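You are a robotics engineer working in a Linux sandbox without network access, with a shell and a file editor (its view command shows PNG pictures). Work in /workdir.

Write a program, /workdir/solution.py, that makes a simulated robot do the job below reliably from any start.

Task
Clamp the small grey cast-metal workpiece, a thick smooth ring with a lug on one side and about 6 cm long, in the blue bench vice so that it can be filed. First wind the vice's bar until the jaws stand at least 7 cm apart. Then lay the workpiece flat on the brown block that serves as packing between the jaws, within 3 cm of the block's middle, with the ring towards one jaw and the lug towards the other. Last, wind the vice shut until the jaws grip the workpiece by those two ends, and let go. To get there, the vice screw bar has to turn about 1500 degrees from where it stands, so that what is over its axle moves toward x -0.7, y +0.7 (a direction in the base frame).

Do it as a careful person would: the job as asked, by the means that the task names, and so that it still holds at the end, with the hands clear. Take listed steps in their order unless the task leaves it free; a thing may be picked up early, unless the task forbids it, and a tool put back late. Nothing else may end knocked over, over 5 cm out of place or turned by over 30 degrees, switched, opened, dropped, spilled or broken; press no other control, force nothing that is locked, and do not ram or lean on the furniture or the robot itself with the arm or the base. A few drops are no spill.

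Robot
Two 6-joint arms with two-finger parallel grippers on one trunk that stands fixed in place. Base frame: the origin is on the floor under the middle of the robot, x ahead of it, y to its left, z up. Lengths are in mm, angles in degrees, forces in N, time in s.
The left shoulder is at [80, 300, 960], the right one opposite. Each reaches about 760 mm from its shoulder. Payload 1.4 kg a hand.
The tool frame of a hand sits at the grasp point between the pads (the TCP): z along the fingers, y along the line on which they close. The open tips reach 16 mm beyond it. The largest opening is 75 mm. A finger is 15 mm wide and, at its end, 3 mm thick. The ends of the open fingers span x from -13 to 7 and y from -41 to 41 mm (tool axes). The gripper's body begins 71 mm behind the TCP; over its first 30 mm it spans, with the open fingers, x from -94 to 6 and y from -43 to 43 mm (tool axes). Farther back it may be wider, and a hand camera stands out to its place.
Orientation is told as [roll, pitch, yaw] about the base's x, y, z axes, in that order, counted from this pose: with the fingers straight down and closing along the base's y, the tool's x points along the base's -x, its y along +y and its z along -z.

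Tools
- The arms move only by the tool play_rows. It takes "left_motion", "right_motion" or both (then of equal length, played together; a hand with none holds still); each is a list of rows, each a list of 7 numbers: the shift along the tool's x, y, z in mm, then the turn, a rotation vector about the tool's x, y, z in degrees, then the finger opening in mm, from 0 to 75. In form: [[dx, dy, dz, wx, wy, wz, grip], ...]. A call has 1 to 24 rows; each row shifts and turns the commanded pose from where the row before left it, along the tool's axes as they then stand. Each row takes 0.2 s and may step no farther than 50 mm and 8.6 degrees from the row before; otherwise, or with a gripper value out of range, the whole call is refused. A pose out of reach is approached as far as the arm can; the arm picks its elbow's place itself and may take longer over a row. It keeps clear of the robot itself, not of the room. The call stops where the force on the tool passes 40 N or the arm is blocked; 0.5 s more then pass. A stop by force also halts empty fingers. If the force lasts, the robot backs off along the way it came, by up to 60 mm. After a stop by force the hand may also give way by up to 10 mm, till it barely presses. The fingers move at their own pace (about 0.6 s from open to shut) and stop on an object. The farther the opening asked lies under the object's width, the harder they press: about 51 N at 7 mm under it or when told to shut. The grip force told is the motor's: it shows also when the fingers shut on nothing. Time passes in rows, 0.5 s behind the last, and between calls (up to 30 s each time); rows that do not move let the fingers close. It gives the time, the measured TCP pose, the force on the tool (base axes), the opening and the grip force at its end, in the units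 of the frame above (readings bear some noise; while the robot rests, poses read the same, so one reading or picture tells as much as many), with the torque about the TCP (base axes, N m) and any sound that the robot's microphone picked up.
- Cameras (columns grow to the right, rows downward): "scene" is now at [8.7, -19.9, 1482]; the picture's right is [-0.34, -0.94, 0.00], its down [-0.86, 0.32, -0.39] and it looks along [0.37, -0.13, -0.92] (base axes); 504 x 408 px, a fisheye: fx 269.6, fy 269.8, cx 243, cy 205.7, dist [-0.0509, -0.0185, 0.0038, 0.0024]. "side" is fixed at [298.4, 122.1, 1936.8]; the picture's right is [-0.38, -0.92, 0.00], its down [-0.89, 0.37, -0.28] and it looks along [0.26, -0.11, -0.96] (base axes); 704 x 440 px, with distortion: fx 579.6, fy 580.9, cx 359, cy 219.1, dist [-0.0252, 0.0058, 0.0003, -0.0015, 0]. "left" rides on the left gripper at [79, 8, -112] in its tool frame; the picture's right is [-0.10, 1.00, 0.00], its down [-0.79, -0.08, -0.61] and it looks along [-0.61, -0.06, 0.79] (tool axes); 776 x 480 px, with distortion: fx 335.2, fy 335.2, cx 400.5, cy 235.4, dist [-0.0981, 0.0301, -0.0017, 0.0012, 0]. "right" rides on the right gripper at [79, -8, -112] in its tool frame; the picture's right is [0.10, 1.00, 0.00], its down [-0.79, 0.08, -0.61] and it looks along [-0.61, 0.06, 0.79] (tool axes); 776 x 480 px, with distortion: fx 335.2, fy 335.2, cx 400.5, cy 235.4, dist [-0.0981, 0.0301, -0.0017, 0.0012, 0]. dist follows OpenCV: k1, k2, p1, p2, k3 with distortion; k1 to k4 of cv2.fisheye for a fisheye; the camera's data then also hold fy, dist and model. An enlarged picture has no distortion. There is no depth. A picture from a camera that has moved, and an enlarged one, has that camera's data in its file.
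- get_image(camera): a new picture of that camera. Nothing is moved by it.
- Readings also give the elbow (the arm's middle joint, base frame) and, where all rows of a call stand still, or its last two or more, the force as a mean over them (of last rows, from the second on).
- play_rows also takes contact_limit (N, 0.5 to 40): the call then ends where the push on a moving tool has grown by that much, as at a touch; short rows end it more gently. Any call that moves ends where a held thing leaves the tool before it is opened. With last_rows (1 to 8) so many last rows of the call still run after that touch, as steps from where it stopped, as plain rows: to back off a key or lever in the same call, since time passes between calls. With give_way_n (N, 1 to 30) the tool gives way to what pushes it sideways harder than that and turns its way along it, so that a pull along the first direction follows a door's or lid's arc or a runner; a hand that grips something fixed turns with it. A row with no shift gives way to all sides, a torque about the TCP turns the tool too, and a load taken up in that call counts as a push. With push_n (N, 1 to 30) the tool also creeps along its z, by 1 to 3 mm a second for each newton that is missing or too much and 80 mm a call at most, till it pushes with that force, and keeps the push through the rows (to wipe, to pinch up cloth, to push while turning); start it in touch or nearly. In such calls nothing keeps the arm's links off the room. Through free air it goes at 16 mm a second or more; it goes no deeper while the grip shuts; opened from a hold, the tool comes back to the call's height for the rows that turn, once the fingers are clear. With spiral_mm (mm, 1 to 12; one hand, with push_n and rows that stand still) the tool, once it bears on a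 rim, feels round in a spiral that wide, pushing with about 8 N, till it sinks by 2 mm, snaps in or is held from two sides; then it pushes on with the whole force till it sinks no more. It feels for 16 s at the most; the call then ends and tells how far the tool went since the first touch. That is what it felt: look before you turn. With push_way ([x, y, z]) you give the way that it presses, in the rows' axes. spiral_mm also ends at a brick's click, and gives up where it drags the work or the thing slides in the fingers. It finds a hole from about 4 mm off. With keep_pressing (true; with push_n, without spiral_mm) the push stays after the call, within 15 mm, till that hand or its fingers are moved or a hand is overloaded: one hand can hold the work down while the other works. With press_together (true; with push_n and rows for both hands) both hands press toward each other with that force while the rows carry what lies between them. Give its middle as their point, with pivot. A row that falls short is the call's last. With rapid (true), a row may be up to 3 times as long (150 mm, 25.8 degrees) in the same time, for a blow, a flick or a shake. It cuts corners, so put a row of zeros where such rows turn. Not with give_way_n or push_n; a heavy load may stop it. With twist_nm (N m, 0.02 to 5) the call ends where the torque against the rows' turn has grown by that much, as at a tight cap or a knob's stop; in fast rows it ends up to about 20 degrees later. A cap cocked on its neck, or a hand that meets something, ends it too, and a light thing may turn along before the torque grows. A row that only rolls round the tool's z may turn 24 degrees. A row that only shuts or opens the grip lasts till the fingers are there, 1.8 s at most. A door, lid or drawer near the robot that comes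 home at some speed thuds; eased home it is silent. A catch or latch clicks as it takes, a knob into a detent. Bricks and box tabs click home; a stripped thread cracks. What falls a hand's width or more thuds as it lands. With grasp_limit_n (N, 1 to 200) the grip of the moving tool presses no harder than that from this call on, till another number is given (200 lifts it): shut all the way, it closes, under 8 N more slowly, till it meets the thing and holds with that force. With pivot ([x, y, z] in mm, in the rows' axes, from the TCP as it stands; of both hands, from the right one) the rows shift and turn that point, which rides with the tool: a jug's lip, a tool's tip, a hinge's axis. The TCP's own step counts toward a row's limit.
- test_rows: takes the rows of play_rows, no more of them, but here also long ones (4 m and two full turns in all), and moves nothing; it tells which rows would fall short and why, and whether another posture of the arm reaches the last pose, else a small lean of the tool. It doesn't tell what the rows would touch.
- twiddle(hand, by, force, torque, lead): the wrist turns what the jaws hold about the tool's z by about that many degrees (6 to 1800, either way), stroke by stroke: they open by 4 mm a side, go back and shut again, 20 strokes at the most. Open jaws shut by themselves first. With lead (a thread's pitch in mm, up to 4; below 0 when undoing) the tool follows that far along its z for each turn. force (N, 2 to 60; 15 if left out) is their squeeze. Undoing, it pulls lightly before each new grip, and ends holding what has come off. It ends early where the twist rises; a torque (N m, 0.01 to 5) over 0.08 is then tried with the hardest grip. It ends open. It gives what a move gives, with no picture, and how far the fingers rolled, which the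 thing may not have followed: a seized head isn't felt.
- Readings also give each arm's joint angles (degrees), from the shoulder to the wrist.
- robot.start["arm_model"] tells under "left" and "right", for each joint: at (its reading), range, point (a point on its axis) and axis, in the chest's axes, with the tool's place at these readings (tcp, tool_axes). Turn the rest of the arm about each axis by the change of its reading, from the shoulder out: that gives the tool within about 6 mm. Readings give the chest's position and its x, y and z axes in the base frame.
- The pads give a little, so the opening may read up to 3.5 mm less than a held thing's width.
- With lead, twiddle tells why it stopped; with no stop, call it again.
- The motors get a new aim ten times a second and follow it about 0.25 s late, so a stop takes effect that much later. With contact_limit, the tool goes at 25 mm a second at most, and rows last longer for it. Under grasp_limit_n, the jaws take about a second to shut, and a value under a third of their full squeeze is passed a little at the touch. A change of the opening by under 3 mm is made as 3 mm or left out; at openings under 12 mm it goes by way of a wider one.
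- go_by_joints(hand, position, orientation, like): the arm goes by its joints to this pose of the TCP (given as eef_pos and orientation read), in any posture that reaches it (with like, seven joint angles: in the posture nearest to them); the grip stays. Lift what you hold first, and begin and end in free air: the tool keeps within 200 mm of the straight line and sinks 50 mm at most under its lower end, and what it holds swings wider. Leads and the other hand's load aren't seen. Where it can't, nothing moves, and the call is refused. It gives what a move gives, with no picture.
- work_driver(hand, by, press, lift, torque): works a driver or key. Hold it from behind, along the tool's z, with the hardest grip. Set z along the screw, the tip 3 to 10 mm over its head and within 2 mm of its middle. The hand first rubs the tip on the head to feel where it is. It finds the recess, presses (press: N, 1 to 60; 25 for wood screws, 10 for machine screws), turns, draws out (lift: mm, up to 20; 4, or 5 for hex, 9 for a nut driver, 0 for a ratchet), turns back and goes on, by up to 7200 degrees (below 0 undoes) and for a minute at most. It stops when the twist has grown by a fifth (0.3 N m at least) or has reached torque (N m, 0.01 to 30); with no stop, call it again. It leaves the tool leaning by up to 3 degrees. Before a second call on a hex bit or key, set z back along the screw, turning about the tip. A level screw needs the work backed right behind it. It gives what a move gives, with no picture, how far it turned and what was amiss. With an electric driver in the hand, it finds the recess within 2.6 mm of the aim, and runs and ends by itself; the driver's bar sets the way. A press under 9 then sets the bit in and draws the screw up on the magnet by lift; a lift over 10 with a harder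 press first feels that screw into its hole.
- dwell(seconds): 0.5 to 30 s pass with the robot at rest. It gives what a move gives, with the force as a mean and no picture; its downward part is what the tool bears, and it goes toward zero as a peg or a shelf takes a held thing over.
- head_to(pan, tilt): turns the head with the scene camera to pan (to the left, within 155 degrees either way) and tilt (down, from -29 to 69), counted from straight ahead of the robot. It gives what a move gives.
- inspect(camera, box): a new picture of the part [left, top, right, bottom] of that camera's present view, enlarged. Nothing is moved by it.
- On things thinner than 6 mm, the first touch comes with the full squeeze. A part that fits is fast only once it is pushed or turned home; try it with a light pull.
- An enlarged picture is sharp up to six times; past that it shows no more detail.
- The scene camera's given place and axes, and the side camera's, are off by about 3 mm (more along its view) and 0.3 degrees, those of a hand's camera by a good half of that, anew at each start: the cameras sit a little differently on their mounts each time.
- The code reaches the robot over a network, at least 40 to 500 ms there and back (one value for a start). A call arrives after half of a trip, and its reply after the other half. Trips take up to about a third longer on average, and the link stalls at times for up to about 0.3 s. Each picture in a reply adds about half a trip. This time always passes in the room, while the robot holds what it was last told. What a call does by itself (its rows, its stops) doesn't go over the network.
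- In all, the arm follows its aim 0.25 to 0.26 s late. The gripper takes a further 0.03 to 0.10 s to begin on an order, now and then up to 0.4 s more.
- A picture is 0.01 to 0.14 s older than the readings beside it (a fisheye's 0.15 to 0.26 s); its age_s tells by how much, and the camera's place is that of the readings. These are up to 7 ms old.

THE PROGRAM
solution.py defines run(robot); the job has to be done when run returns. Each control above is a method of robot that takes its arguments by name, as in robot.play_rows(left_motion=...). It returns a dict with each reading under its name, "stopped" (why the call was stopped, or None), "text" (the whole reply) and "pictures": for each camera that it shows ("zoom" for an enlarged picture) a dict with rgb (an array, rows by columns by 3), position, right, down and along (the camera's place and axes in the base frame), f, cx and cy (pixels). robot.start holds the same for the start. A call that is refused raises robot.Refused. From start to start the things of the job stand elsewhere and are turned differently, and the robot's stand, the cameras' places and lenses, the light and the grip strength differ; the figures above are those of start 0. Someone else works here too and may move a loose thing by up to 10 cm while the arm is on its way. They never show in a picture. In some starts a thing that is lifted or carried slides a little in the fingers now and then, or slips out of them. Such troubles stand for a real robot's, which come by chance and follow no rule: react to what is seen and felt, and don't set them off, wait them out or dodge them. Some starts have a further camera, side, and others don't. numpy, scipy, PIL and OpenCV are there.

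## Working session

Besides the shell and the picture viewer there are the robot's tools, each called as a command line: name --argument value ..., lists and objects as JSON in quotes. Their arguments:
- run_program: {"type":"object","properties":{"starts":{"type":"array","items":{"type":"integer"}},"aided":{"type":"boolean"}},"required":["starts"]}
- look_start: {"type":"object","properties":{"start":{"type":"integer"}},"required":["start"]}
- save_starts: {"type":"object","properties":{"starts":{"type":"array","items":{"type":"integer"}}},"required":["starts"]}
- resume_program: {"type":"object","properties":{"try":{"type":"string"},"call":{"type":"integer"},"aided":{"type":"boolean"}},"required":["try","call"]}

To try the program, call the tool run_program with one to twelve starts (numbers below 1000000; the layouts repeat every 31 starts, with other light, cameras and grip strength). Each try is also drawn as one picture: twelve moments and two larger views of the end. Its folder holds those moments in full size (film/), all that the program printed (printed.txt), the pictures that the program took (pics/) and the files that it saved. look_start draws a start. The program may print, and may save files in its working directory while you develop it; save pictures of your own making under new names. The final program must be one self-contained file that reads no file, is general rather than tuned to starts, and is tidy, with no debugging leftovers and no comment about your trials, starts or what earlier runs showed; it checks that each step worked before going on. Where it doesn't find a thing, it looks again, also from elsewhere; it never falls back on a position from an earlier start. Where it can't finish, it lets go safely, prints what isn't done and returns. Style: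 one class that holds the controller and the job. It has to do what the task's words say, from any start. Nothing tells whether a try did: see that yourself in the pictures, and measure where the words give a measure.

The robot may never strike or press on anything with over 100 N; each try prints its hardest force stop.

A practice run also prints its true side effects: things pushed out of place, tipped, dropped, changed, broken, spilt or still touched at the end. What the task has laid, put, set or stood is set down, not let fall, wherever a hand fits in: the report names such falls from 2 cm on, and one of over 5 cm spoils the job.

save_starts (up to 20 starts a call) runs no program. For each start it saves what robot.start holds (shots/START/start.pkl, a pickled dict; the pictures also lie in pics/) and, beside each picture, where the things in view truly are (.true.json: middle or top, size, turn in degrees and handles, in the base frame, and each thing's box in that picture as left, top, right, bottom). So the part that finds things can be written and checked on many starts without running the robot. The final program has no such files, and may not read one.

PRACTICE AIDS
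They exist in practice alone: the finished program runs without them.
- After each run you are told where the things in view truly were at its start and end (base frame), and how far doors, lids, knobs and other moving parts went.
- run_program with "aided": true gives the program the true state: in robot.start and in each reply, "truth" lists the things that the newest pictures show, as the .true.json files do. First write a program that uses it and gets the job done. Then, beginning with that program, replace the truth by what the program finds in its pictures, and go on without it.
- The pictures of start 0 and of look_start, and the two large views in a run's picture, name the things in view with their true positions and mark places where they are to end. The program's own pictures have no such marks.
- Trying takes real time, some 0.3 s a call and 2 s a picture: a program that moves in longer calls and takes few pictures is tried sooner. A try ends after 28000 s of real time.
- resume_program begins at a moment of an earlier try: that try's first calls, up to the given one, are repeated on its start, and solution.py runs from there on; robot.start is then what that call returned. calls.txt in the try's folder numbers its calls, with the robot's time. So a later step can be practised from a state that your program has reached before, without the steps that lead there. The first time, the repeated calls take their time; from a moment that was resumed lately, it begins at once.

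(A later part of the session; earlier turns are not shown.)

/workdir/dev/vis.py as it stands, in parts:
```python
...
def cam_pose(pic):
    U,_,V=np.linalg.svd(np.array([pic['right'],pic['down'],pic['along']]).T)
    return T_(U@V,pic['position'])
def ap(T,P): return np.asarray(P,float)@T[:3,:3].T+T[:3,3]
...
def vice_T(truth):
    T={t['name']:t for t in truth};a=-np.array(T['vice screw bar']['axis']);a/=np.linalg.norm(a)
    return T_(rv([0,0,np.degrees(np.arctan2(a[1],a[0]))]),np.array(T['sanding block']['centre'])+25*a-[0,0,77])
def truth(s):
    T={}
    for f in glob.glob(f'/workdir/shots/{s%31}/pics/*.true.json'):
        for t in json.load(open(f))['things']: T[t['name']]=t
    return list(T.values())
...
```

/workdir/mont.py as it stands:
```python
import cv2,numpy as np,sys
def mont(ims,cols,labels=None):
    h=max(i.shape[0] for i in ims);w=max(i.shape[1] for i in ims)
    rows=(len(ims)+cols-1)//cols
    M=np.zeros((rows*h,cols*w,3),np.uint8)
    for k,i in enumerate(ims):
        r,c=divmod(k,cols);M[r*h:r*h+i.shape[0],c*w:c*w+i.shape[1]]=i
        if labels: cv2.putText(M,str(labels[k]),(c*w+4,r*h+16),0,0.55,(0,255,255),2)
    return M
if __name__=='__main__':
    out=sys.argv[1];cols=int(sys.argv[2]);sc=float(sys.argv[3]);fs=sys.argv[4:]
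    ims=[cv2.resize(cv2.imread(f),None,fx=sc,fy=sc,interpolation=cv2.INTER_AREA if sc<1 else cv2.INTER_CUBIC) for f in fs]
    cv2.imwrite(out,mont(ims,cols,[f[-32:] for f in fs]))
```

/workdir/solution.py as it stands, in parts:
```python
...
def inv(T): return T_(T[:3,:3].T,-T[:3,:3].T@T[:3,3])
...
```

View /workdir/v/a.png

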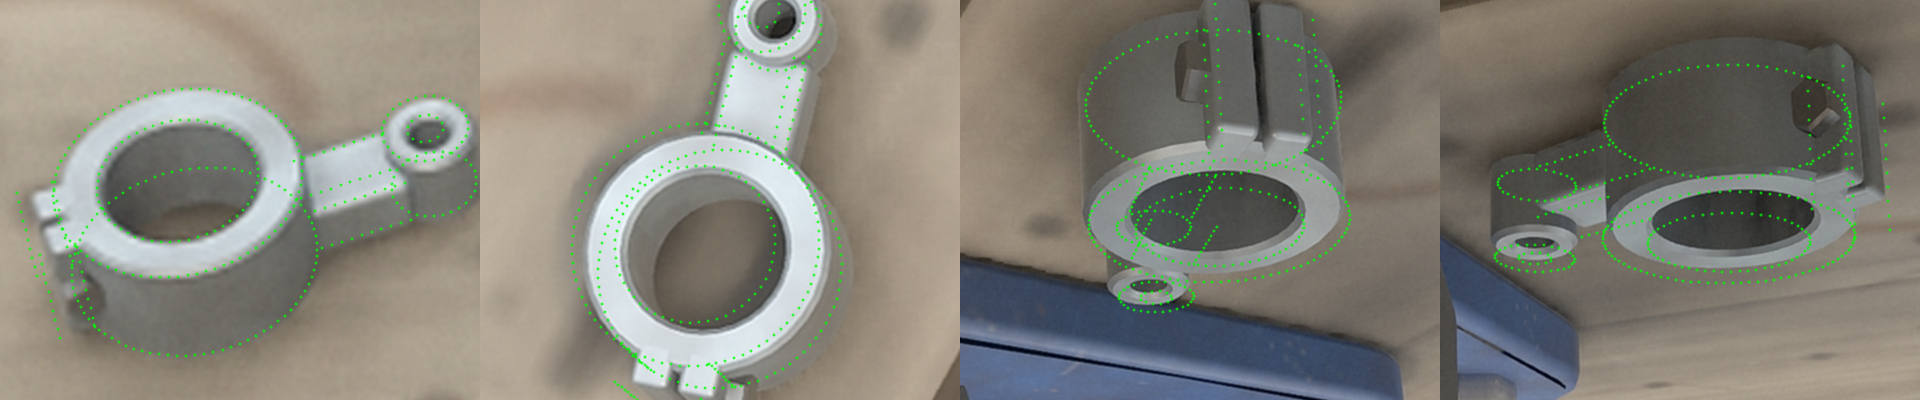

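```bash
cd /workdir
cat > dev/core.py <<'E'
"""Clamp the cast ring in the bench vice: wind open, lay the ring on the block, wind shut.

Lengths are in mm and angles in degrees. Planning is done in the vice frame: its origin lies on
the bench top under the middle of the fixed jaw's face, x runs along the screw away from the bar,
and z is up. The workpiece frame lies under the middle of the ring, with x towards the lug.
"""
import heapq
import itertools

import cv2
import numpy as np
from scipy.spatial import ConvexHull
from scipy.spatial.transform import Rotation

HANDS = ("left", "right")
MIRROR = {"left": -1.0, "right": 1.0}

# The arm. Joints: turn, shoulder, elbow, wrist pitch, wrist swing, roll (the same for both sides).
SHOULDER_OUT, UPPER_ARM, FOREARM, WRIST, ELBOW_STRAIGHT = 20.0, 264.0, 252.2, 74.0, 13.75
WRIST_TO_TCP = np.array([44.0, 0.0, 166.4])
JOINT_LOW = np.array([-140.0, -88.0, ELBOW_STRAIGHT + 6, -88.0, -88.0, -118.0])
JOINT_HIGH = np.array([140.0, 118.0, 175.0, 88.0, 88.0, 118.0])
PARKED = np.array([0.0, -25.0, 115.0, 60.0, 0.0, 0.0])
OPEN = 75.0

# The vice and the workpiece.
DEGREES_PER_MM = 60.0
AXLE_HEIGHT, BAR_OUT, BAR_HALF, BAR_RADIUS = 46.0, 74.5, 85.0, 4.7
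BLOCK_MIDDLE, BLOCK_TOP = np.array([-25.0, 0.0]), 92.0
BENCH_EDGE = -12.0
RING_RADIUS, HOLE_RADIUS, RING_HEIGHT = 17.0, 11.0, 18.0
EAR_END, LUG_END = -21.0, 41.0


# ---------------------------------------------------------------------------------- geometry

def turn(vector):
    return Rotation.from_rotvec(np.array(vector, float), degrees=True).as_matrix()


def turn_about(axis, angle):
    return turn(np.multiply.outer(angle, np.eye(3)[axis]).reshape(-1, 3)).reshape(*np.shape(angle), 3, 3)


def rotation_vector(matrix):
    return Rotation.from_matrix(matrix).as_rotvec(degrees=True)


def frame(rotation=np.eye(3), position=(0.0, 0.0, 0.0)):
    """One pose matrix, or a stack of them."""
    stack = np.broadcast_shapes(np.shape(rotation)[:-2], np.shape(position)[:-1])
    pose = np.zeros((*stack, 4, 4))
    pose[..., :3, :3], pose[..., :3, 3], pose[..., 3, 3] = rotation, position, 1.0
    return pose


def shift(vector):
    return frame(position=vector)


def small_move(six):
    return frame(turn(six[3:6]), six[:3])


def six_of(pose):
    return np.concatenate([pose[..., :3, 3], rotation_vector(pose[..., :3, :3])], axis=-1)


def inverse(pose):
    return np.linalg.inv(pose)


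def apply(pose, points):
    return np.asarray(points, float) @ np.swapaxes(pose[..., :3, :3], -1, -2) + pose[..., None, :3, 3]


def unit(vectors):
    return vectors / (np.linalg.norm(vectors, axis=-1, keepdims=True) + 1e-12)


def wrap(angle, period=360.0):
    return (angle + period / 2) % period - period / 2


def heading(vector):
    return np.degrees(np.arctan2(vector[..., 1], vector[..., 0]))


def direction(angle):
    angle = np.radians(angle)
    return np.stack([np.cos(angle), np.sin(angle), 0 * angle], axis=-1)


def flat_pose(x, y, z, yaw):
    return frame(turn_about(2, yaw), (x, y, z))


def hand_turn(azimuth, tilt, roll=0.0):
    """Fingers leaning by tilt from straight down towards azimuth, then rolled about themselves."""
    return turn_about(2, azimuth) @ turn_about(1, 180.0 - np.asarray(tilt)) @ turn_about(2, roll)


def straight(start, end, step=12.0):
    """Poses along a straight line, without the first."""
    way, spin = end[:3, 3] - start[:3, 3], rotation_vector(end[:3, :3] @ start[:3, :3].T)
    count = int(max(np.linalg.norm(way) / step, np.linalg.norm(spin) / 4.0)) + 1
    part = np.arange(1, count + 1)[:, None] / count
    return frame(turn(part * spin) @ start[:3, :3], start[:3, 3] + part * way)


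# -------------------------------------------------------------------------------- kinematics

def arm_points(joints):
    """Elbow, wrist pitch axis and wrist centre, from the arm's mount."""
    outward = direction(joints[..., 0])
    point, points = SHOULDER_OUT * outward, []
    leans = np.cumsum(joints[..., 1:4], axis=-1) - [0.0, ELBOW_STRAIGHT, 0.0]
    for k, length in enumerate((UPPER_ARM, FOREARM, WRIST)):
        lean = np.radians(leans[..., k, None])
        point = point + length * (np.sin(lean) * outward + np.cos(lean) * [0.0, 0.0, 1.0])
        points.append(point)
    return points


def forward(joints):
    """The tool's pose from the arm's mount."""
    rotation = (turn_about(2, joints[..., 0]) @ turn_about(1, joints[..., 1:4].sum(-1))
                @ turn_about(0, joints[..., 4]) @ turn_about(2, joints[..., 5]))
    return frame(rotation, arm_points(joints)[2] + rotation @ WRIST_TO_TCP)


def backward(pose):
    """Joints for a tool pose from the arm's mount; out of reach gives a straight elbow."""
    wrist = pose[..., :3, 3] - pose[..., :3, :3] @ WRIST_TO_TCP
    azimuth = heading(wrist)
    rest = turn_about(2, -azimuth) @ pose[..., :3, :3]
    pitch = np.arctan2(rest[..., 0, 2], rest[..., 2, 2]) % (2 * np.pi)
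    out = np.hypot(wrist[..., 0], wrist[..., 1]) - SHOULDER_OUT - WRIST * np.sin(pitch)
    up = wrist[..., 2] - WRIST * np.cos(pitch)
    bend = np.arccos(np.clip((out**2 + up**2 - UPPER_ARM**2 - FOREARM**2) / (2 * UPPER_ARM * FOREARM), -1, 1))
    shoulder = np.arctan2(out, up) - np.arctan2(FOREARM * np.sin(bend), UPPER_ARM + FOREARM * np.cos(bend))
    elbow = bend + np.radians(ELBOW_STRAIGHT)
    swing = -np.arcsin(np.clip(rest[..., 1, 2], -1, 1))
    roll = np.arctan2(rest[..., 1, 0], rest[..., 1, 1])
    return np.degrees(np.stack([np.radians(azimuth), shoulder, elbow, pitch - shoulder - elbow, swing, roll], -1))


def joint_room(joints):
    """How far the tightest joint is from its end; negative where the pose can't be taken."""
    return np.minimum(joints - JOINT_LOW, JOINT_HIGH - joints).min(-1)


# ------------------------------------------------------------------------------------ shapes

def corners(*spans):
    return np.array(list(itertools.product(*spans)), float)


def circle(radius, count):
    return radius * direction((np.arange(count) + 0.5) * 360.0 / count)


def extruded(profile, half_width):
    return np.array([(x, side * half_width, z) for x, z in profile for side in (-1, 1)], float)


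def cylinder(radius, low, high, x=0.0, count=24):
    return np.vstack([circle(radius, count) + (x, 0.0, z) for z in (low, high)])


def solid(points, stuff, part, rounding=0.0):
    """A convex piece: the hull of the points, grown by the rounding."""
    hull = ConvexHull(points)
    faces = hull.equations
    edges = [(*np.delete(simplex, k), f, g)
             for f, (simplex, neighbours) in enumerate(zip(hull.simplices, hull.neighbors))
             for k, g in enumerate(neighbours) if f < g and faces[f, :3] @ faces[g, :3] < 0.9999]
    planes = np.unique(faces.round(5), axis=0) - [0.0, 0.0, 0.0, rounding]
    return dict(points=points, faces=faces, planes=planes, edges=np.array(edges),
                stuff=stuff, part=part, rounding=rounding)


def placed(pieces, pose):
    back = inverse(pose)
    return [dict(piece, points=apply(pose, piece["points"]), faces=piece["faces"] @ back,
                 planes=piece["planes"] @ back) for piece in pieces]


def vice_halves():
    """The fixed half with the block, and the moving half as it stands with the jaws shut."""
    plate = corners((0, 8.2), (-70.5, 70.5), (99, 125))
    jaw = corners((10.7, 23.5), (-68.3, 68.3), (101.3, 123.8))
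    rim = circle(18.5, 16)
    rim = rim + np.c_[np.where(rim[:, 0] > 0, 100.9, 13.1), np.sign(rim[:, 1]) * 63.8, np.zeros(16)]
    fixed = [solid(plate, "steel", "vice"), solid(jaw, "blue", "vice", 2.5),
             solid(corners((13.4, 112.7), (-37.2, 37.2), (5, 66.6)), "blue", "vice", 2.5),
             solid(extruded([(13.4, 64), (48, 64), (36.1, 123.6), (13.4, 123.6)], 37.2), "blue", "vice", 2.5),
             solid(np.vstack([rim + (0, 0, 2.5), rim + (0, 0, 11.5)]), "blue", "vice", 2.5),
             solid(corners((-53, 3), (-52, 52), (65, 89)), "cork", "block", 3.0)]
    hub = cylinder(14.5, 56, 85, count=16)[:, ::-1] + (0, 0, AXLE_HEIGHT)
    lower = extruded([(11.1, 33.5), (53.4, 33.5), (53.4, 69.2), (39.7, 95.7), (11.1, 95.7)], 34.7)
    upper = extruded([(11.1, 90.7), (39.7, 95.7), (32.3, 123.2), (11.1, 123.2)], 34.7)
    moving = [solid(points * (-1, 1, 1), stuff, "jaw", rounding) for points, stuff, rounding in (
        (plate, "steel", 0.0), (jaw, "blue", 2.5), (lower, "blue", 2.5), (upper, "blue", 2.5),
        (hub, "steel", 0.0), (corners((-90, 12), (-17, 17), (30, 62)), "steel", 0.0))]
    return fixed, moving


FIXED_HALF, MOVING_HALF = vice_halves()
BAR = [solid(corners((-0.1, 0.1), (-0.1, 0.1), (5 - BAR_HALF, BAR_HALF - 5)), "steel", "bar", BAR_RADIUS)]
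BENCH = [solid(corners((BENCH_EDGE, 900), (-190, 1500), (-900, 0)), "wood", "bench")]
WORKPIECE = [solid(cylinder(RING_RADIUS - 0.6, 0.6, RING_HEIGHT - 0.8), "cast", "ring", 0.7),
             solid(corners((15, 31), (-4.5, 4.5), (0.6, 7.4)), "cast", "lug", 0.6),
             solid(cylinder(5.5, 0.6, 11.6, x=35.0, count=12), "cast", "lug", 0.6),
             solid(corners((EAR_END + 0.6, -15), (-5, 5), (1, 17)), "cast", "ears", 0.6)]


def hub_at(gap):
    return np.array([-gap - BAR_OUT, 0.0, AXLE_HEIGHT])


def vice_pieces(gap, bar=None):
    """The vice at this opening; the bar's angle counts from upright towards +y, which opens."""
    pieces = FIXED_HALF + placed(MOVING_HALF, shift((-gap, 0.0, 0.0)))
    return pieces if bar is None else pieces + placed(BAR, frame(turn_about(0, -bar), hub_at(gap)))


def distance_to(pieces, points):
    """Distance of each point from the nearest piece: negative inside, on the safe side at corners."""
    columns = np.ascontiguousarray(points.reshape(-1, 3).T, np.float32)
    nearest = np.full(columns.shape[1], 1e3, np.float32)
    for piece in pieces:
        planes = piece["planes"].astype(np.float32)
        np.minimum(nearest, (planes[:, :3] @ columns + planes[:, 3:]).max(0), out=nearest)
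    return nearest.reshape(points.shape[:-1])


def finger_section(z):
    """Back edge (tool x) and thickness of a finger at this tool z."""
    return np.interp(-z, (-16, -4, 16, 31, 44), (-5, -15, -32, -55, -93)), 3.0 + (16.0 - z) / 3.0


def hand_balls(hand, opening):
    """The hand as balls in the tool frame: x, y, z, radius."""
    balls = []
    for z in (16, 10, 4, -4, -12, -21, -31, -44, -56):
        back, thickness = finger_section(z)
        for x in np.linspace(back, 6.5, 2 + int(-back / 18)):
            balls += [(x, side * (opening / 2 + y), z, 0) for side in (-1, 1) for y in (0, thickness)]
    balls += [(*point, 0) for point in corners((-94, -60, -27, 7), (-43, -14, 14, 43), (-62, -88))]
    balls += [(-44, 0, -105, 32), (-44, 0, -135, 32), (-44, 0, -166, 60), (-88, 0, -100, 18)]
    balls += [(x, 0, -123, 7) for x in (5, 25, 45, 62)] + [(85.5, -8 * MIRROR[hand], -120.5, 14)]
    return np.array(balls, float)


def hand_hulls(opening):
    """Point sets whose hulls cover the fingers and the gripper's body, in the tool frame."""
    hulls = [corners((-95, 8), (-44, 44), (-92, -56))]
    for side, levels in itertools.product((-1, 1), ((16, -16), (-16, -31), (-31, -44, -66))):
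        hulls.append(np.vstack([corners((finger_section(z)[0], 7),
                                        side * (opening / 2 + np.array([0, finger_section(z)[1]])), (z,))
                                for z in levels]))
    return hulls


# ------------------------------------------------------------------------------------ vision

def camera_pose(picture):
    left, _, right = np.linalg.svd(np.array([picture["right"], picture["down"], picture["along"]]).T)
    return frame(left @ right, picture["position"])


def project(picture, points):
    """Pixels of points given in the camera's frame."""
    depth = np.maximum(points[..., 2], 1.0)
    x, y = points[..., 0] / depth, points[..., 1] / depth
    square, k = x * x + y * y, picture.get("dist")
    if picture.get("model") == "fisheye":
        angle = np.arctan(np.sqrt(square))
        scale = angle * np.polyval([*k[3::-1], 1.0], angle**2) / np.sqrt(square + 1e-12)
        x, y = x * scale, y * scale
    elif k is not None:
        square = np.minimum(square, 4.0)
        scale = np.polyval([k[4], k[1], k[0], 1.0], square)
        x, y = (x * scale + 2 * k[2] * x * y + k[3] * (square + 2 * x * x),
                y * scale + k[2] * (square + 2 * y * y) + 2 * k[3] * x * y)
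    return np.stack([picture["f"] * x + picture["cx"], picture.get("fy", picture["f"]) * y + picture["cy"]], -1)


def sample(image, pixels):
    pixels = pixels.astype(np.float32)
    return cv2.remap(image, pixels[..., 0], pixels[..., 1], cv2.INTER_LINEAR, borderMode=cv2.BORDER_REPLICATE)


def view_of(picture):
    """The picture with its layers: relative blueness and brightness, then both as they are."""
    rgb = cv2.GaussianBlur(picture["rgb"].astype(np.float32), (0, 0), 0.8)
    light, blue = rgb.sum(2) + 30.0, rgb[..., 2] - rgb[..., 0]
    layers = np.dstack([blue / light, 0.15 * np.log(light), blue, light]).astype(np.float32)
    return dict(picture, layers=layers, hidden=np.zeros(light.shape, np.uint8))


def hide(view, hulls, margin):
    """Mark what lies behind these point sets (camera frame) as not to be looked at."""
    cover = np.zeros_like(view["hidden"])
    for hull in hulls:
        if hull[:, 2].min() > 5:
            cv2.fillConvexPoly(cover, cv2.convexHull(project(view, hull).astype(np.int32)), 1)
    size = 2 * int(margin * view["f"]) + 1
    view["hidden"] |= cv2.dilate(cover, np.ones((size, size), np.uint8))


def in_sight(view, points):
    pixels = project(view, points)
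    size = np.array(view["hidden"].shape[::-1])
    inside = (points[..., 2] > 20) & (pixels > 3).all(-1) & (pixels < size - 4).all(-1)
    pixels = np.clip(pixels, 0, size - 1).astype(int)
    return inside & (view["hidden"][pixels[..., 1], pixels[..., 0]] == 0)


def first_hit(pieces, eye, points):
    """Along the rays from the eye through the points: depth of the first piece past the point, and its number."""
    rays = points - eye
    nearest, which = np.full(len(rays), np.inf), np.full(len(rays), -1)
    for number, piece in enumerate(pieces):
        planes = piece["planes"]
        slope = planes[:, :3] @ rays.T
        slope[np.abs(slope) < 1e-9] = 1e-9
        cut = -(planes[:, :3] @ eye + planes[:, 3])[:, None] / slope
        enter, leave = np.where(slope < 0, cut, -np.inf).max(0), np.where(slope > 0, cut, np.inf).min(0)
        hit = (enter < leave) & (enter > 0) & (enter < nearest)
        nearest[hit], which[hit] = enter[hit], number
    return (nearest - 1) * np.linalg.norm(rays, axis=1), which


def pick(edges, keep):
    return {name: values[keep] for name, values in edges.items()}


def joined(*sets):
    return {name: np.concatenate([edges[name] for edges in sets]) for name in sets[0]}


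def outline(pieces, eye, step=2.5):
    """Visible points on the pieces' outlines, with normals that point to the less blue side."""
    points, normals, owners = [], [], []
    for number, piece in enumerate(pieces):
        front = piece["faces"][:, :3] @ eye + piece["faces"][:, 3] > 0
        edges = piece["edges"][front[piece["edges"][:, 2]] != front[piece["edges"][:, 3]]]
        start, way = piece["points"][edges[:, 0]], np.diff(piece["points"][edges[:, :2]], axis=1)[:, 0]
        normal = unit(np.cross(way, start - eye))
        normal *= np.sign(((start - piece["points"].mean(0)) * normal).sum(1))[:, None]
        counts = (np.linalg.norm(way, axis=1) / step + 0.7).astype(int)
        edge = np.repeat(np.arange(len(edges)), counts)
        part = (np.arange(len(edge)) - (np.cumsum(counts) - counts)[edge] + 0.5) / counts[edge]
        points.append(start[edge] + part[:, None] * way[edge] + normal[edge] * piece["rounding"])
        normals.append(normal[edge])
        owners.append(np.full(len(edge), number))
    points, normals, owners = np.vstack(points), np.vstack(normals), np.concatenate(owners)
    rounding = np.array([piece["rounding"] for piece in pieces])[owners]
    inner = first_hit(pieces, eye, points - normals)[1]
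    depth, outer = first_hit(pieces, eye, points + normals * (1.0 + 0.45 * rounding[:, None]))
    ranks = {"blue": 2, "cast": 1, "steel": 0, "wood": 0, "cork": -1}
    blueness = np.array([ranks[piece["stuff"]] for piece in pieces] + [0])
    sign = np.sign(blueness[owners] - blueness[outer])
    edges = dict(point=points, normal=normals * sign[:, None], layer=np.zeros(len(points), int),
                 part=np.array([piece["part"] for piece in pieces])[owners])
    return pick(edges, (inner == owners) & (depth > -3 - rounding) & (sign != 0))


def workpiece_edges(pose, eye, others=()):
    """The workpiece's outline, and the rims of its bright top faces with normals to the darker side."""
    own = placed(WORKPIECE, pose)
    pieces = own + list(others)
    edges = outline(pieces, eye, 1.5)
    sets = [pick(edges, np.isin(edges["part"], ("ring", "lug", "ears")))]
    for part, x, z, radius, sense in (("ring", 0, 17.6, HOLE_RADIUS, -1), ("ring", 0, 17.2, RING_RADIUS, 1),
                                      ("lug", 35, 11.8, 2.6, -1), ("lug", 35, 11.4, 6.0, 1)):
        spokes = circle(1.0, int(4 * radius))
        points = apply(pose, spokes * radius + (x, 0, z))
        normals = sense * spokes @ pose[:3, :3].T
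        sight = unit(points - eye)
        keep = first_hit(pieces, eye, points + pose[:3, 2] * 1.2)[0] > -1.0
        if sense > 0:
            keep &= ((normals * sight).sum(1) < -0.1) & (np.abs(spokes[:, 0]) < 0.93)
        across = unit(np.cross(np.cross(pose[:3, 2], normals), sight))
        across *= np.sign((across * normals).sum(1))[:, None]
        sets.append(pick(dict(point=points, normal=across, layer=np.ones(len(points), int),
                              part=np.full(len(points), part)), keep))
    return joined(*sets)


def seen_from(view, camera, edges):
    """The edges that the view shows, with their pixels and their normals in the picture."""
    back = inverse(camera)
    edges = pick(edges, in_sight(view, apply(back, edges["point"])))
    pixels = project(view, apply(back, edges["point"]))
    beside = project(view, apply(back, edges["point"] + 0.2 * edges["normal"]))
    return dict(edges, pixel=pixels, across=unit(beside - pixels))


def slopes(view, blur):
    """For both layers, the way downhill at each pixel, nearly of length one on a clear edge."""
    smooth = cv2.GaussianBlur(view["layers"][..., :2], (0, 0), blur)
    slope = -np.stack(np.gradient(smooth, axis=(1, 0)), -1)
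    slope /= np.linalg.norm(slope, axis=-1, keepdims=True) + 0.012 / blur
    return slope.reshape(*smooth.shape[:2], 4).astype(np.float32)


def agreement(field, edges, offsets):
    """How well the picture's slopes agree with the edges when these are moved by each pixel offset."""
    weights = (np.eye(2)[edges["layer"]][:, :, None] * edges["across"][:, None]).reshape(-1, 4)
    scores = [np.einsum("onk,nk->o", sample(field, edges["pixel"] + some[:, None]), weights)
              for some in np.array_split(offsets, len(offsets) // 4000 + 1)]
    return np.concatenate(scores) / len(weights)


def pixel_grid(reach, step):
    span = np.arange(-int(reach / step), int(reach / step) + 1) * step
    return corners(span, span)


def fit_edges(view, edges, model, spread, reaches):
    """Least-squares fit of model(x), the edges' points in the camera's frame, to the picture.

    x starts at zero with the covariance spread; reaches are the search widths in pixels. Gives
    x, the information matrix of the picture alone, and for each edge point whether it was found.
    """
    prior = np.linalg.inv(spread)
    x, rows = np.zeros(len(prior)), np.arange(len(edges["layer"]))
    for reach in reaches:
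        points = model(x)
        pixels, pixel_size = project(view, points), np.median(points[:, 2]) / view["f"]
        steps = np.arange(-reach - 1.5, reach + 1.6, 0.5)
        profile = sample(view["layers"], pixels[:, None] + steps[:, None] * edges["across"][:, None])
        drop, steps = profile[:, :-4] - profile[:, 4:], steps[2:-2]
        strength, plain = drop[rows, :, edges["layer"]], drop[rows, :, edges["layer"] + 2]
        best = np.argmax(strength * np.exp(-0.5 * (steps / reach) ** 2), axis=1)
        plain = plain * (np.abs(steps - steps[best][:, None]) <= 2.5)
        peak = np.maximum(plain - 0.5 * plain.max(1, keepdims=True), 0) + 1e-9
        offset = (peak * steps).sum(1) / peak.sum(1)
        strength = strength[rows, best] * (plain.max(1) > 0)
        noise = np.hypot(0.7, 0.6 / pixel_size)
        weight = np.clip((strength - 0.003) / 0.015, 0, 1) / (1 + (3 * offset / reach) ** 2) / (3 * noise) ** 2
        slope = np.stack([((project(view, model(x + 1e-3 * axis)) - pixels) * edges["across"]).sum(1) / 1e-3
                          for axis in np.eye(len(x))], axis=1)
        information = slope.T @ (slope * weight[:, None])
        x = x + np.linalg.solve(information + prior, slope.T @ (weight * offset) - prior @ x)
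    return x, information, (strength > 0.005) & (np.abs(offset) < 1.5 * noise)


def narrowing(widest, narrowest=2.5):
    return np.geomspace(max(widest, narrowest), narrowest, 6)


def variances(*sigmas):
    return np.diag(np.square(np.array(sigmas, float)))


def top_view(view, camera, middle, half, step, height):
    """The picture's layers laid out on a level square about the middle, and the points of that square."""
    span = np.arange(-half, half + 0.1, step)
    points = np.stack([*np.meshgrid(middle[0] + span, middle[1] + span), np.full((len(span),) * 2, height)], -1)
    local = apply(inverse(camera), points)
    return sample(view["layers"], project(view, local)), points, in_sight(view, local)


def ray_through(view, pixel):
    """The unit ray of a pixel, in the camera's frame."""
    ray = np.array([0.0, 0.0, 1.0])
    for _ in range(30):
        ray[:2] += (pixel - project(view, 1e3 * ray)) / view["f"]
    return unit(ray)


def vice_candidates(view):
    """Pixels in the middle of brown patches that have strong blue on all sides, the best first."""
    rgb = cv2.GaussianBlur(view["rgb"].astype(np.float32), (0, 0), 0.7)
    red, green, blue = np.moveaxis(rgb, -1, 0)
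    tint = view["layers"][..., 0] - np.median(view["layers"][..., 0])
    brown = ((tint < -0.06) & (green > 0.55 * red) & (green > 1.15 * blue)).astype(np.float32)
    strong_blue = (tint > 0.09).astype(np.float32)
    score = cv2.GaussianBlur(strong_blue, (0, 0), view["f"] / 25) * (0.03 + cv2.GaussianBlur(brown, (0, 0), view["f"] / 60))
    pixels = []
    while len(pixels) < 3 and score.max() > 0.002:
        pixels.append(np.array(cv2.minMaxLoc(score)[3], float))
        cv2.circle(score, tuple(int(value) for value in pixels[-1]), int(view["f"] / 8), 0.0, -1)
    return pixels


def fit_vice(view, camera, gap, bar, loose):
    """Refine the camera's pose in the vice frame and the jaws' opening; also gives the share of edges found."""
    spread = variances(20, 20, 20, 0.4, 0.4, 8, 10) if loose else variances(1, 1, 1, 0.1, 0.1, 0.2, 4)
    for widest in (0.012 * view["f"], 4.0) if loose else (0.005 * view["f"], 3.0):
        edges = seen_from(view, camera, outline(vice_pieces(gap, bar), camera[:3, 3]))
        edges = pick(edges, edges["part"] != "bar")
        if len(edges["part"]) < 60:
            return camera, gap, 0.0
        slide = np.outer(edges["part"] == "jaw", (-1.0, 0.0, 0.0))
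        back = inverse(camera)
        x, _, found = fit_edges(view, edges, lambda x: apply(back @ small_move(x), edges["point"] + x[6] * slide),
                                spread, narrowing(widest))
        camera, gap = inverse(small_move(x)) @ camera, gap + x[6]
    return camera, gap, found.mean()


def search_vice(view):
    """The vice near the middle of an enlarged picture: camera pose in its frame, opening, share of edges found."""
    camera = camera_pose(view)
    size = np.array(view["hidden"].shape[::-1])
    ray = camera[:3, :3] @ ray_through(view, size / 2)
    blur = view["f"] / 300
    field, offsets, guesses = slopes(view, blur), pixel_grid(0.2 * size[0], 1.5 * blur), []
    for yaw, height in itertools.product(heading(ray) + np.arange(-100, 101, 8), (760.0, 830.0, 900.0, 970.0)):
        block = camera[:3, 3] + ray * (height + BLOCK_TOP - camera[2, 3]) / ray[2]
        vice = frame(turn_about(2, yaw), block) @ shift((-BLOCK_MIDDLE[0], 0.0, -BLOCK_TOP))
        local = inverse(vice) @ camera
        edges = seen_from(view, local, outline(vice_pieces(55.0), local[:3, 3], 7.0))
        if len(edges["part"]) > 40:
            scores = agreement(field, edges, offsets)
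            depth = np.linalg.norm(block - camera[:3, 3]) * (ray @ camera[:3, 2])
            moved = np.append(offsets[scores.argmax()], 0.0) * depth / view["f"]
            guesses.append((scores.max(), local @ shift(-moved)))
    guesses.sort(key=lambda guess: -guess[0])
    fits = [fit_vice(view, local, 55.0, None, True) for _, local in guesses[:4]]
    fits = [fit_vice(view, local, gap, None, True) for local, gap, _ in fits]
    return max(fits, key=lambda fit: fit[2], default=(camera, 0.0, 0.0))


def find_bar(view, camera, gap):
    """The bar's angle, and by how much it stands out from any other angle."""
    angles, eye, back = np.arange(0.0, 180.0, 1.5), camera[:3, 3], inverse(camera)
    spokes = direction(90.0 - angles)[:, (2, 0, 1)]
    along = np.concatenate([np.arange(-76.0, -19, 3), np.arange(22.0, 77, 3)])
    middle = hub_at(gap) + along[:, None] * spokes[:, None]
    across = unit(np.cross(spokes[:, None], middle - eye))
    score = np.zeros(middle.shape[:2])
    for side in (-1, 1):
        inner, outer = (sample(view["layers"], project(view, apply(back, middle + across * side * offset)))
                        for offset in (BAR_RADIUS - 1.7, BAR_RADIUS + 1.7))
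        step = np.linalg.norm((inner - outer)[..., :2], axis=-1)
        score += step / (step + 0.03)
    free = first_hit(vice_pieces(gap), eye, middle.reshape(-1, 3))[0].reshape(score.shape) > 0
    free &= in_sight(view, apply(back, middle))
    score = ((score * free).sum(1) + 8 * np.median(score)) / (free.sum(1) + 8)
    best = angles[score.argmax()]
    return best, score.max() - score[np.abs(wrap(angles - best, 180.0)) > 15].max()


def fit_hand_camera(view, camera, spread, pieces):
    """The hand camera's pose in the vice frame, the picture's information on it, and the share of edges found."""
    edges = outline(pieces, camera[:3, 3], 2.0)
    edges = pick(edges, np.isin(edges["part"], ("vice", "jaw", "block")))
    sigma = np.sqrt(np.diag(spread))
    distance = np.linalg.norm(edges["point"] - camera[:3, 3], axis=1).mean()
    reach = np.clip(2.5 * view["f"] * (sigma[:2].max() / distance + np.radians(sigma[3:5].max())), 12, 70)
    blur = max(1.5, reach / 25)
    field, offsets, guesses = slopes(view, blur), pixel_grid(reach, blur), []
    for roll in (-6, -3, 0, 3, 6) if sigma[5] > 1.2 else (0,):
        rolled = camera @ frame(turn_about(2, roll))
        seen = seen_from(view, rolled, pick(edges, slice(None, None, 2)))
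        if len(seen["part"]) > 25:
            scores, middle = agreement(field, seen, offsets), seen["pixel"].mean(0)
            swing = np.cross(ray_through(view, middle + offsets[scores.argmax()]), ray_through(view, middle))
            guesses.append((scores.max(), rolled @ frame(turn(np.degrees(swing)))))
    if not guesses:
        return camera, np.zeros((6, 6)), 0.0
    camera = max(guesses, key=lambda guess: guess[0])[1]
    for widest in (max(6.0, reach / 4), 5.0):
        edges = seen_from(view, camera, outline(pieces, camera[:3, 3], 2.0))
        edges = pick(edges, np.isin(edges["part"], ("vice", "jaw", "block")))
        if len(edges["part"]) < 50:
            return camera, np.zeros((6, 6)), 0.0
        back = inverse(camera)
        x, information, found = fit_edges(view, edges, lambda x: apply(inverse(small_move(x)) @ back, edges["point"]),
                                          variances(15, 15, 15, 4, 4, 4), narrowing(widest))
        camera = camera @ small_move(x)
    return camera, information, found.mean()
E
cat > dev/t5.py <<'E'
import sys,time;sys.path.insert(0,'/workdir/dev')
from core import *
from vis import truth,vice_T,mont,pickle
for s in range(40):
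    d=pickle.load(open(f'shots/{s}/start.pkl','rb'));v=view_of(d['pictures']['scene']);V=vice_T(truth(s))
    u=project(v,apply(inverse(camera_pose(v))@V,[[-25,0,92]]))[0]
    print(s,[tuple((c-u).round().astype(int).tolist()) for c in vice_candidates(v)],end='; ')
print()
for s in (32,0,2,5,13,17):
    V=vice_T(truth(s))
    for e in pickle.load(open(f'runs/005_start{s}/log.pkl','rb')):
        if e['tag']=='vice':
            t=time.time();v=view_of(e['pic']);C,gap,q=search_vice(v)
            print(s,six_of(inverse(V)@camera_pose(v)@inverse(C)).round(1),round(gap,1),round(q,2),np.round(find_bar(v,C,gap),2),round(time.time()-t,1))
E
export OMP_NUM_THREADS=1; python3 dev/t5.py
```

```text
0 [(-14, 4), (-69, 288), (-11, 37)]; 1 [(-6, -9), (19, 64), (-281, 25)]; 2 [(18, 0), (-190, -108), (-14, -9)]; 3 [(-11, -3), (22, 16), (38, 45)]; 4 [(-4, -7), (-171, 18), (19, 24)]; 5 [(-3, -8), (-160, 95), (16, 19)]; 6 [(-7, -8), (18, 22), (27, 55)]; 7 [(-14, 8), (-2, 39), (26, 57)]; 8 [(-6, -4), (52, 39), (27, 12)]; 9 [(-7, -7), (23, 57), (-174, 29)]; 10 [(-11, -3), (24, 9), (-20, 29)]; 11 [(-5, -6), (55, 34), (28, 11)]; 12 [(-12, -8), (-185, 32), (1, 73)]; 13 [(-12, -5), (22, 11), (-168, 99)]; 14 [(-6, -6), (36, 54), (24, 19)]; 15 [(-7, -2), (-151, 80), (30, 8)]; 16 [(-10, -4), (-150, 150), (27, 8)]; 17 [(-14, 4), (27, 2), (-26, 35)]; 18 [(-4, -9), (24, 55), (12, 86)]; 19 [(-3, -6), (-134, 119), (-164, 171)]; 20 [(-11, -9), (19, 17), (-173, 72)]; 21 [(-7, -8), (22, 48), (-297, 7)]; 22 [(-11, -6), (24, 14), (43, 41)]; 23 [(-5, -5), (-114, 68), (34, 10)]; 24 [(-13, 1), (-260, 169), (-308, 171)]; 25 [(-5, -8), (21, 57), (-170, 19)]; 26 [(-8, -7), (31, 53), (-270, 106)]; 27 [(-5, -6), (42, 47), (24, 14)]; 28 [(19, -6), (-14, -3), (-64, 18)]; 29 [(-6, -6), (18, 21), (23, 54)]; 30 [(-6,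 -9), (8, 70), (-301, 4)]; 31 [(-15, 5), (-124, 259), (-11, 38)]; 32 [(-7, -10), (-333, -95), (8, 27)]; 33 [(19, -5), (-14, -6), (-108, 14)]; 34 [(-8, -7), (24, 21), (-29, 19)]; 35 [(-6, -7), (22, 17), (40, 49)]; 36 [(-3, -5), (47, 42), (24, 16)]; 37 [(-6, -6), (17, 78), (16, 32)]; 38 [(-16, 0), (-225, 176), (-25, 32)]; 39 [(-7, -4), (25, 10), (-100, 152)]; 
32 [ 1.2  2.8 -0.4  0.1 -1.1 -0. ] 45.5 0.7 [30.    0.39] 1.0
32 [ 3.3  1.9  0.8 -0.2 -0.2 -0.1] 50.1 0.89 [13.5   0.17] 1.1
0 [ 3.6 -5.1  4.1 -0.3 -0.2  0.1] 50.3 0.8 [30.    0.36] 1.0
0 [-4.1 -1.2 -4.7 -0.3  0.3  0. ] 50.8 0.91 [33.  0.] 1.0
2 [-0.2  1.1 -2.3 -0.   0.2 -0.3] 50.6 0.85 [30.    0.18] 0.9
2 [ 2.1  0.6 -0.7  0.1 -0.1 -0.1] 50.3 0.87 [25.5   0.03] 1.0
5 [ 0.6 -2.8  3.2 -0.1 -0.  -0.3] 51.0 0.81 [30.    0.35] 0.9
5 [ 0.2  1.3 -0.4 -0.3 -0.   0. ] 50.1 0.91 [2.85e+01 1.00e-02] 1.0
13 [ 0.9  4.1 -1.3  0.1 -0.  -0.4] 51.0 0.83 [30.    0.42] 0.9
13 [ -50.4    0.6   -1.8   -0.4    0.6 -179.9] 52.0 0.44 [3.e+01 1.e-02] 1.3
17 [-1.4  4.4  0.8  0.4 -0.1  0.4] 49.8 0.83 [30.    0.25] 0.9
17 [ 2.8 -3.5  1.4 -0.6 -0.1 -0.1] 51.0 0.93 [30.    0.24] 1.0
```

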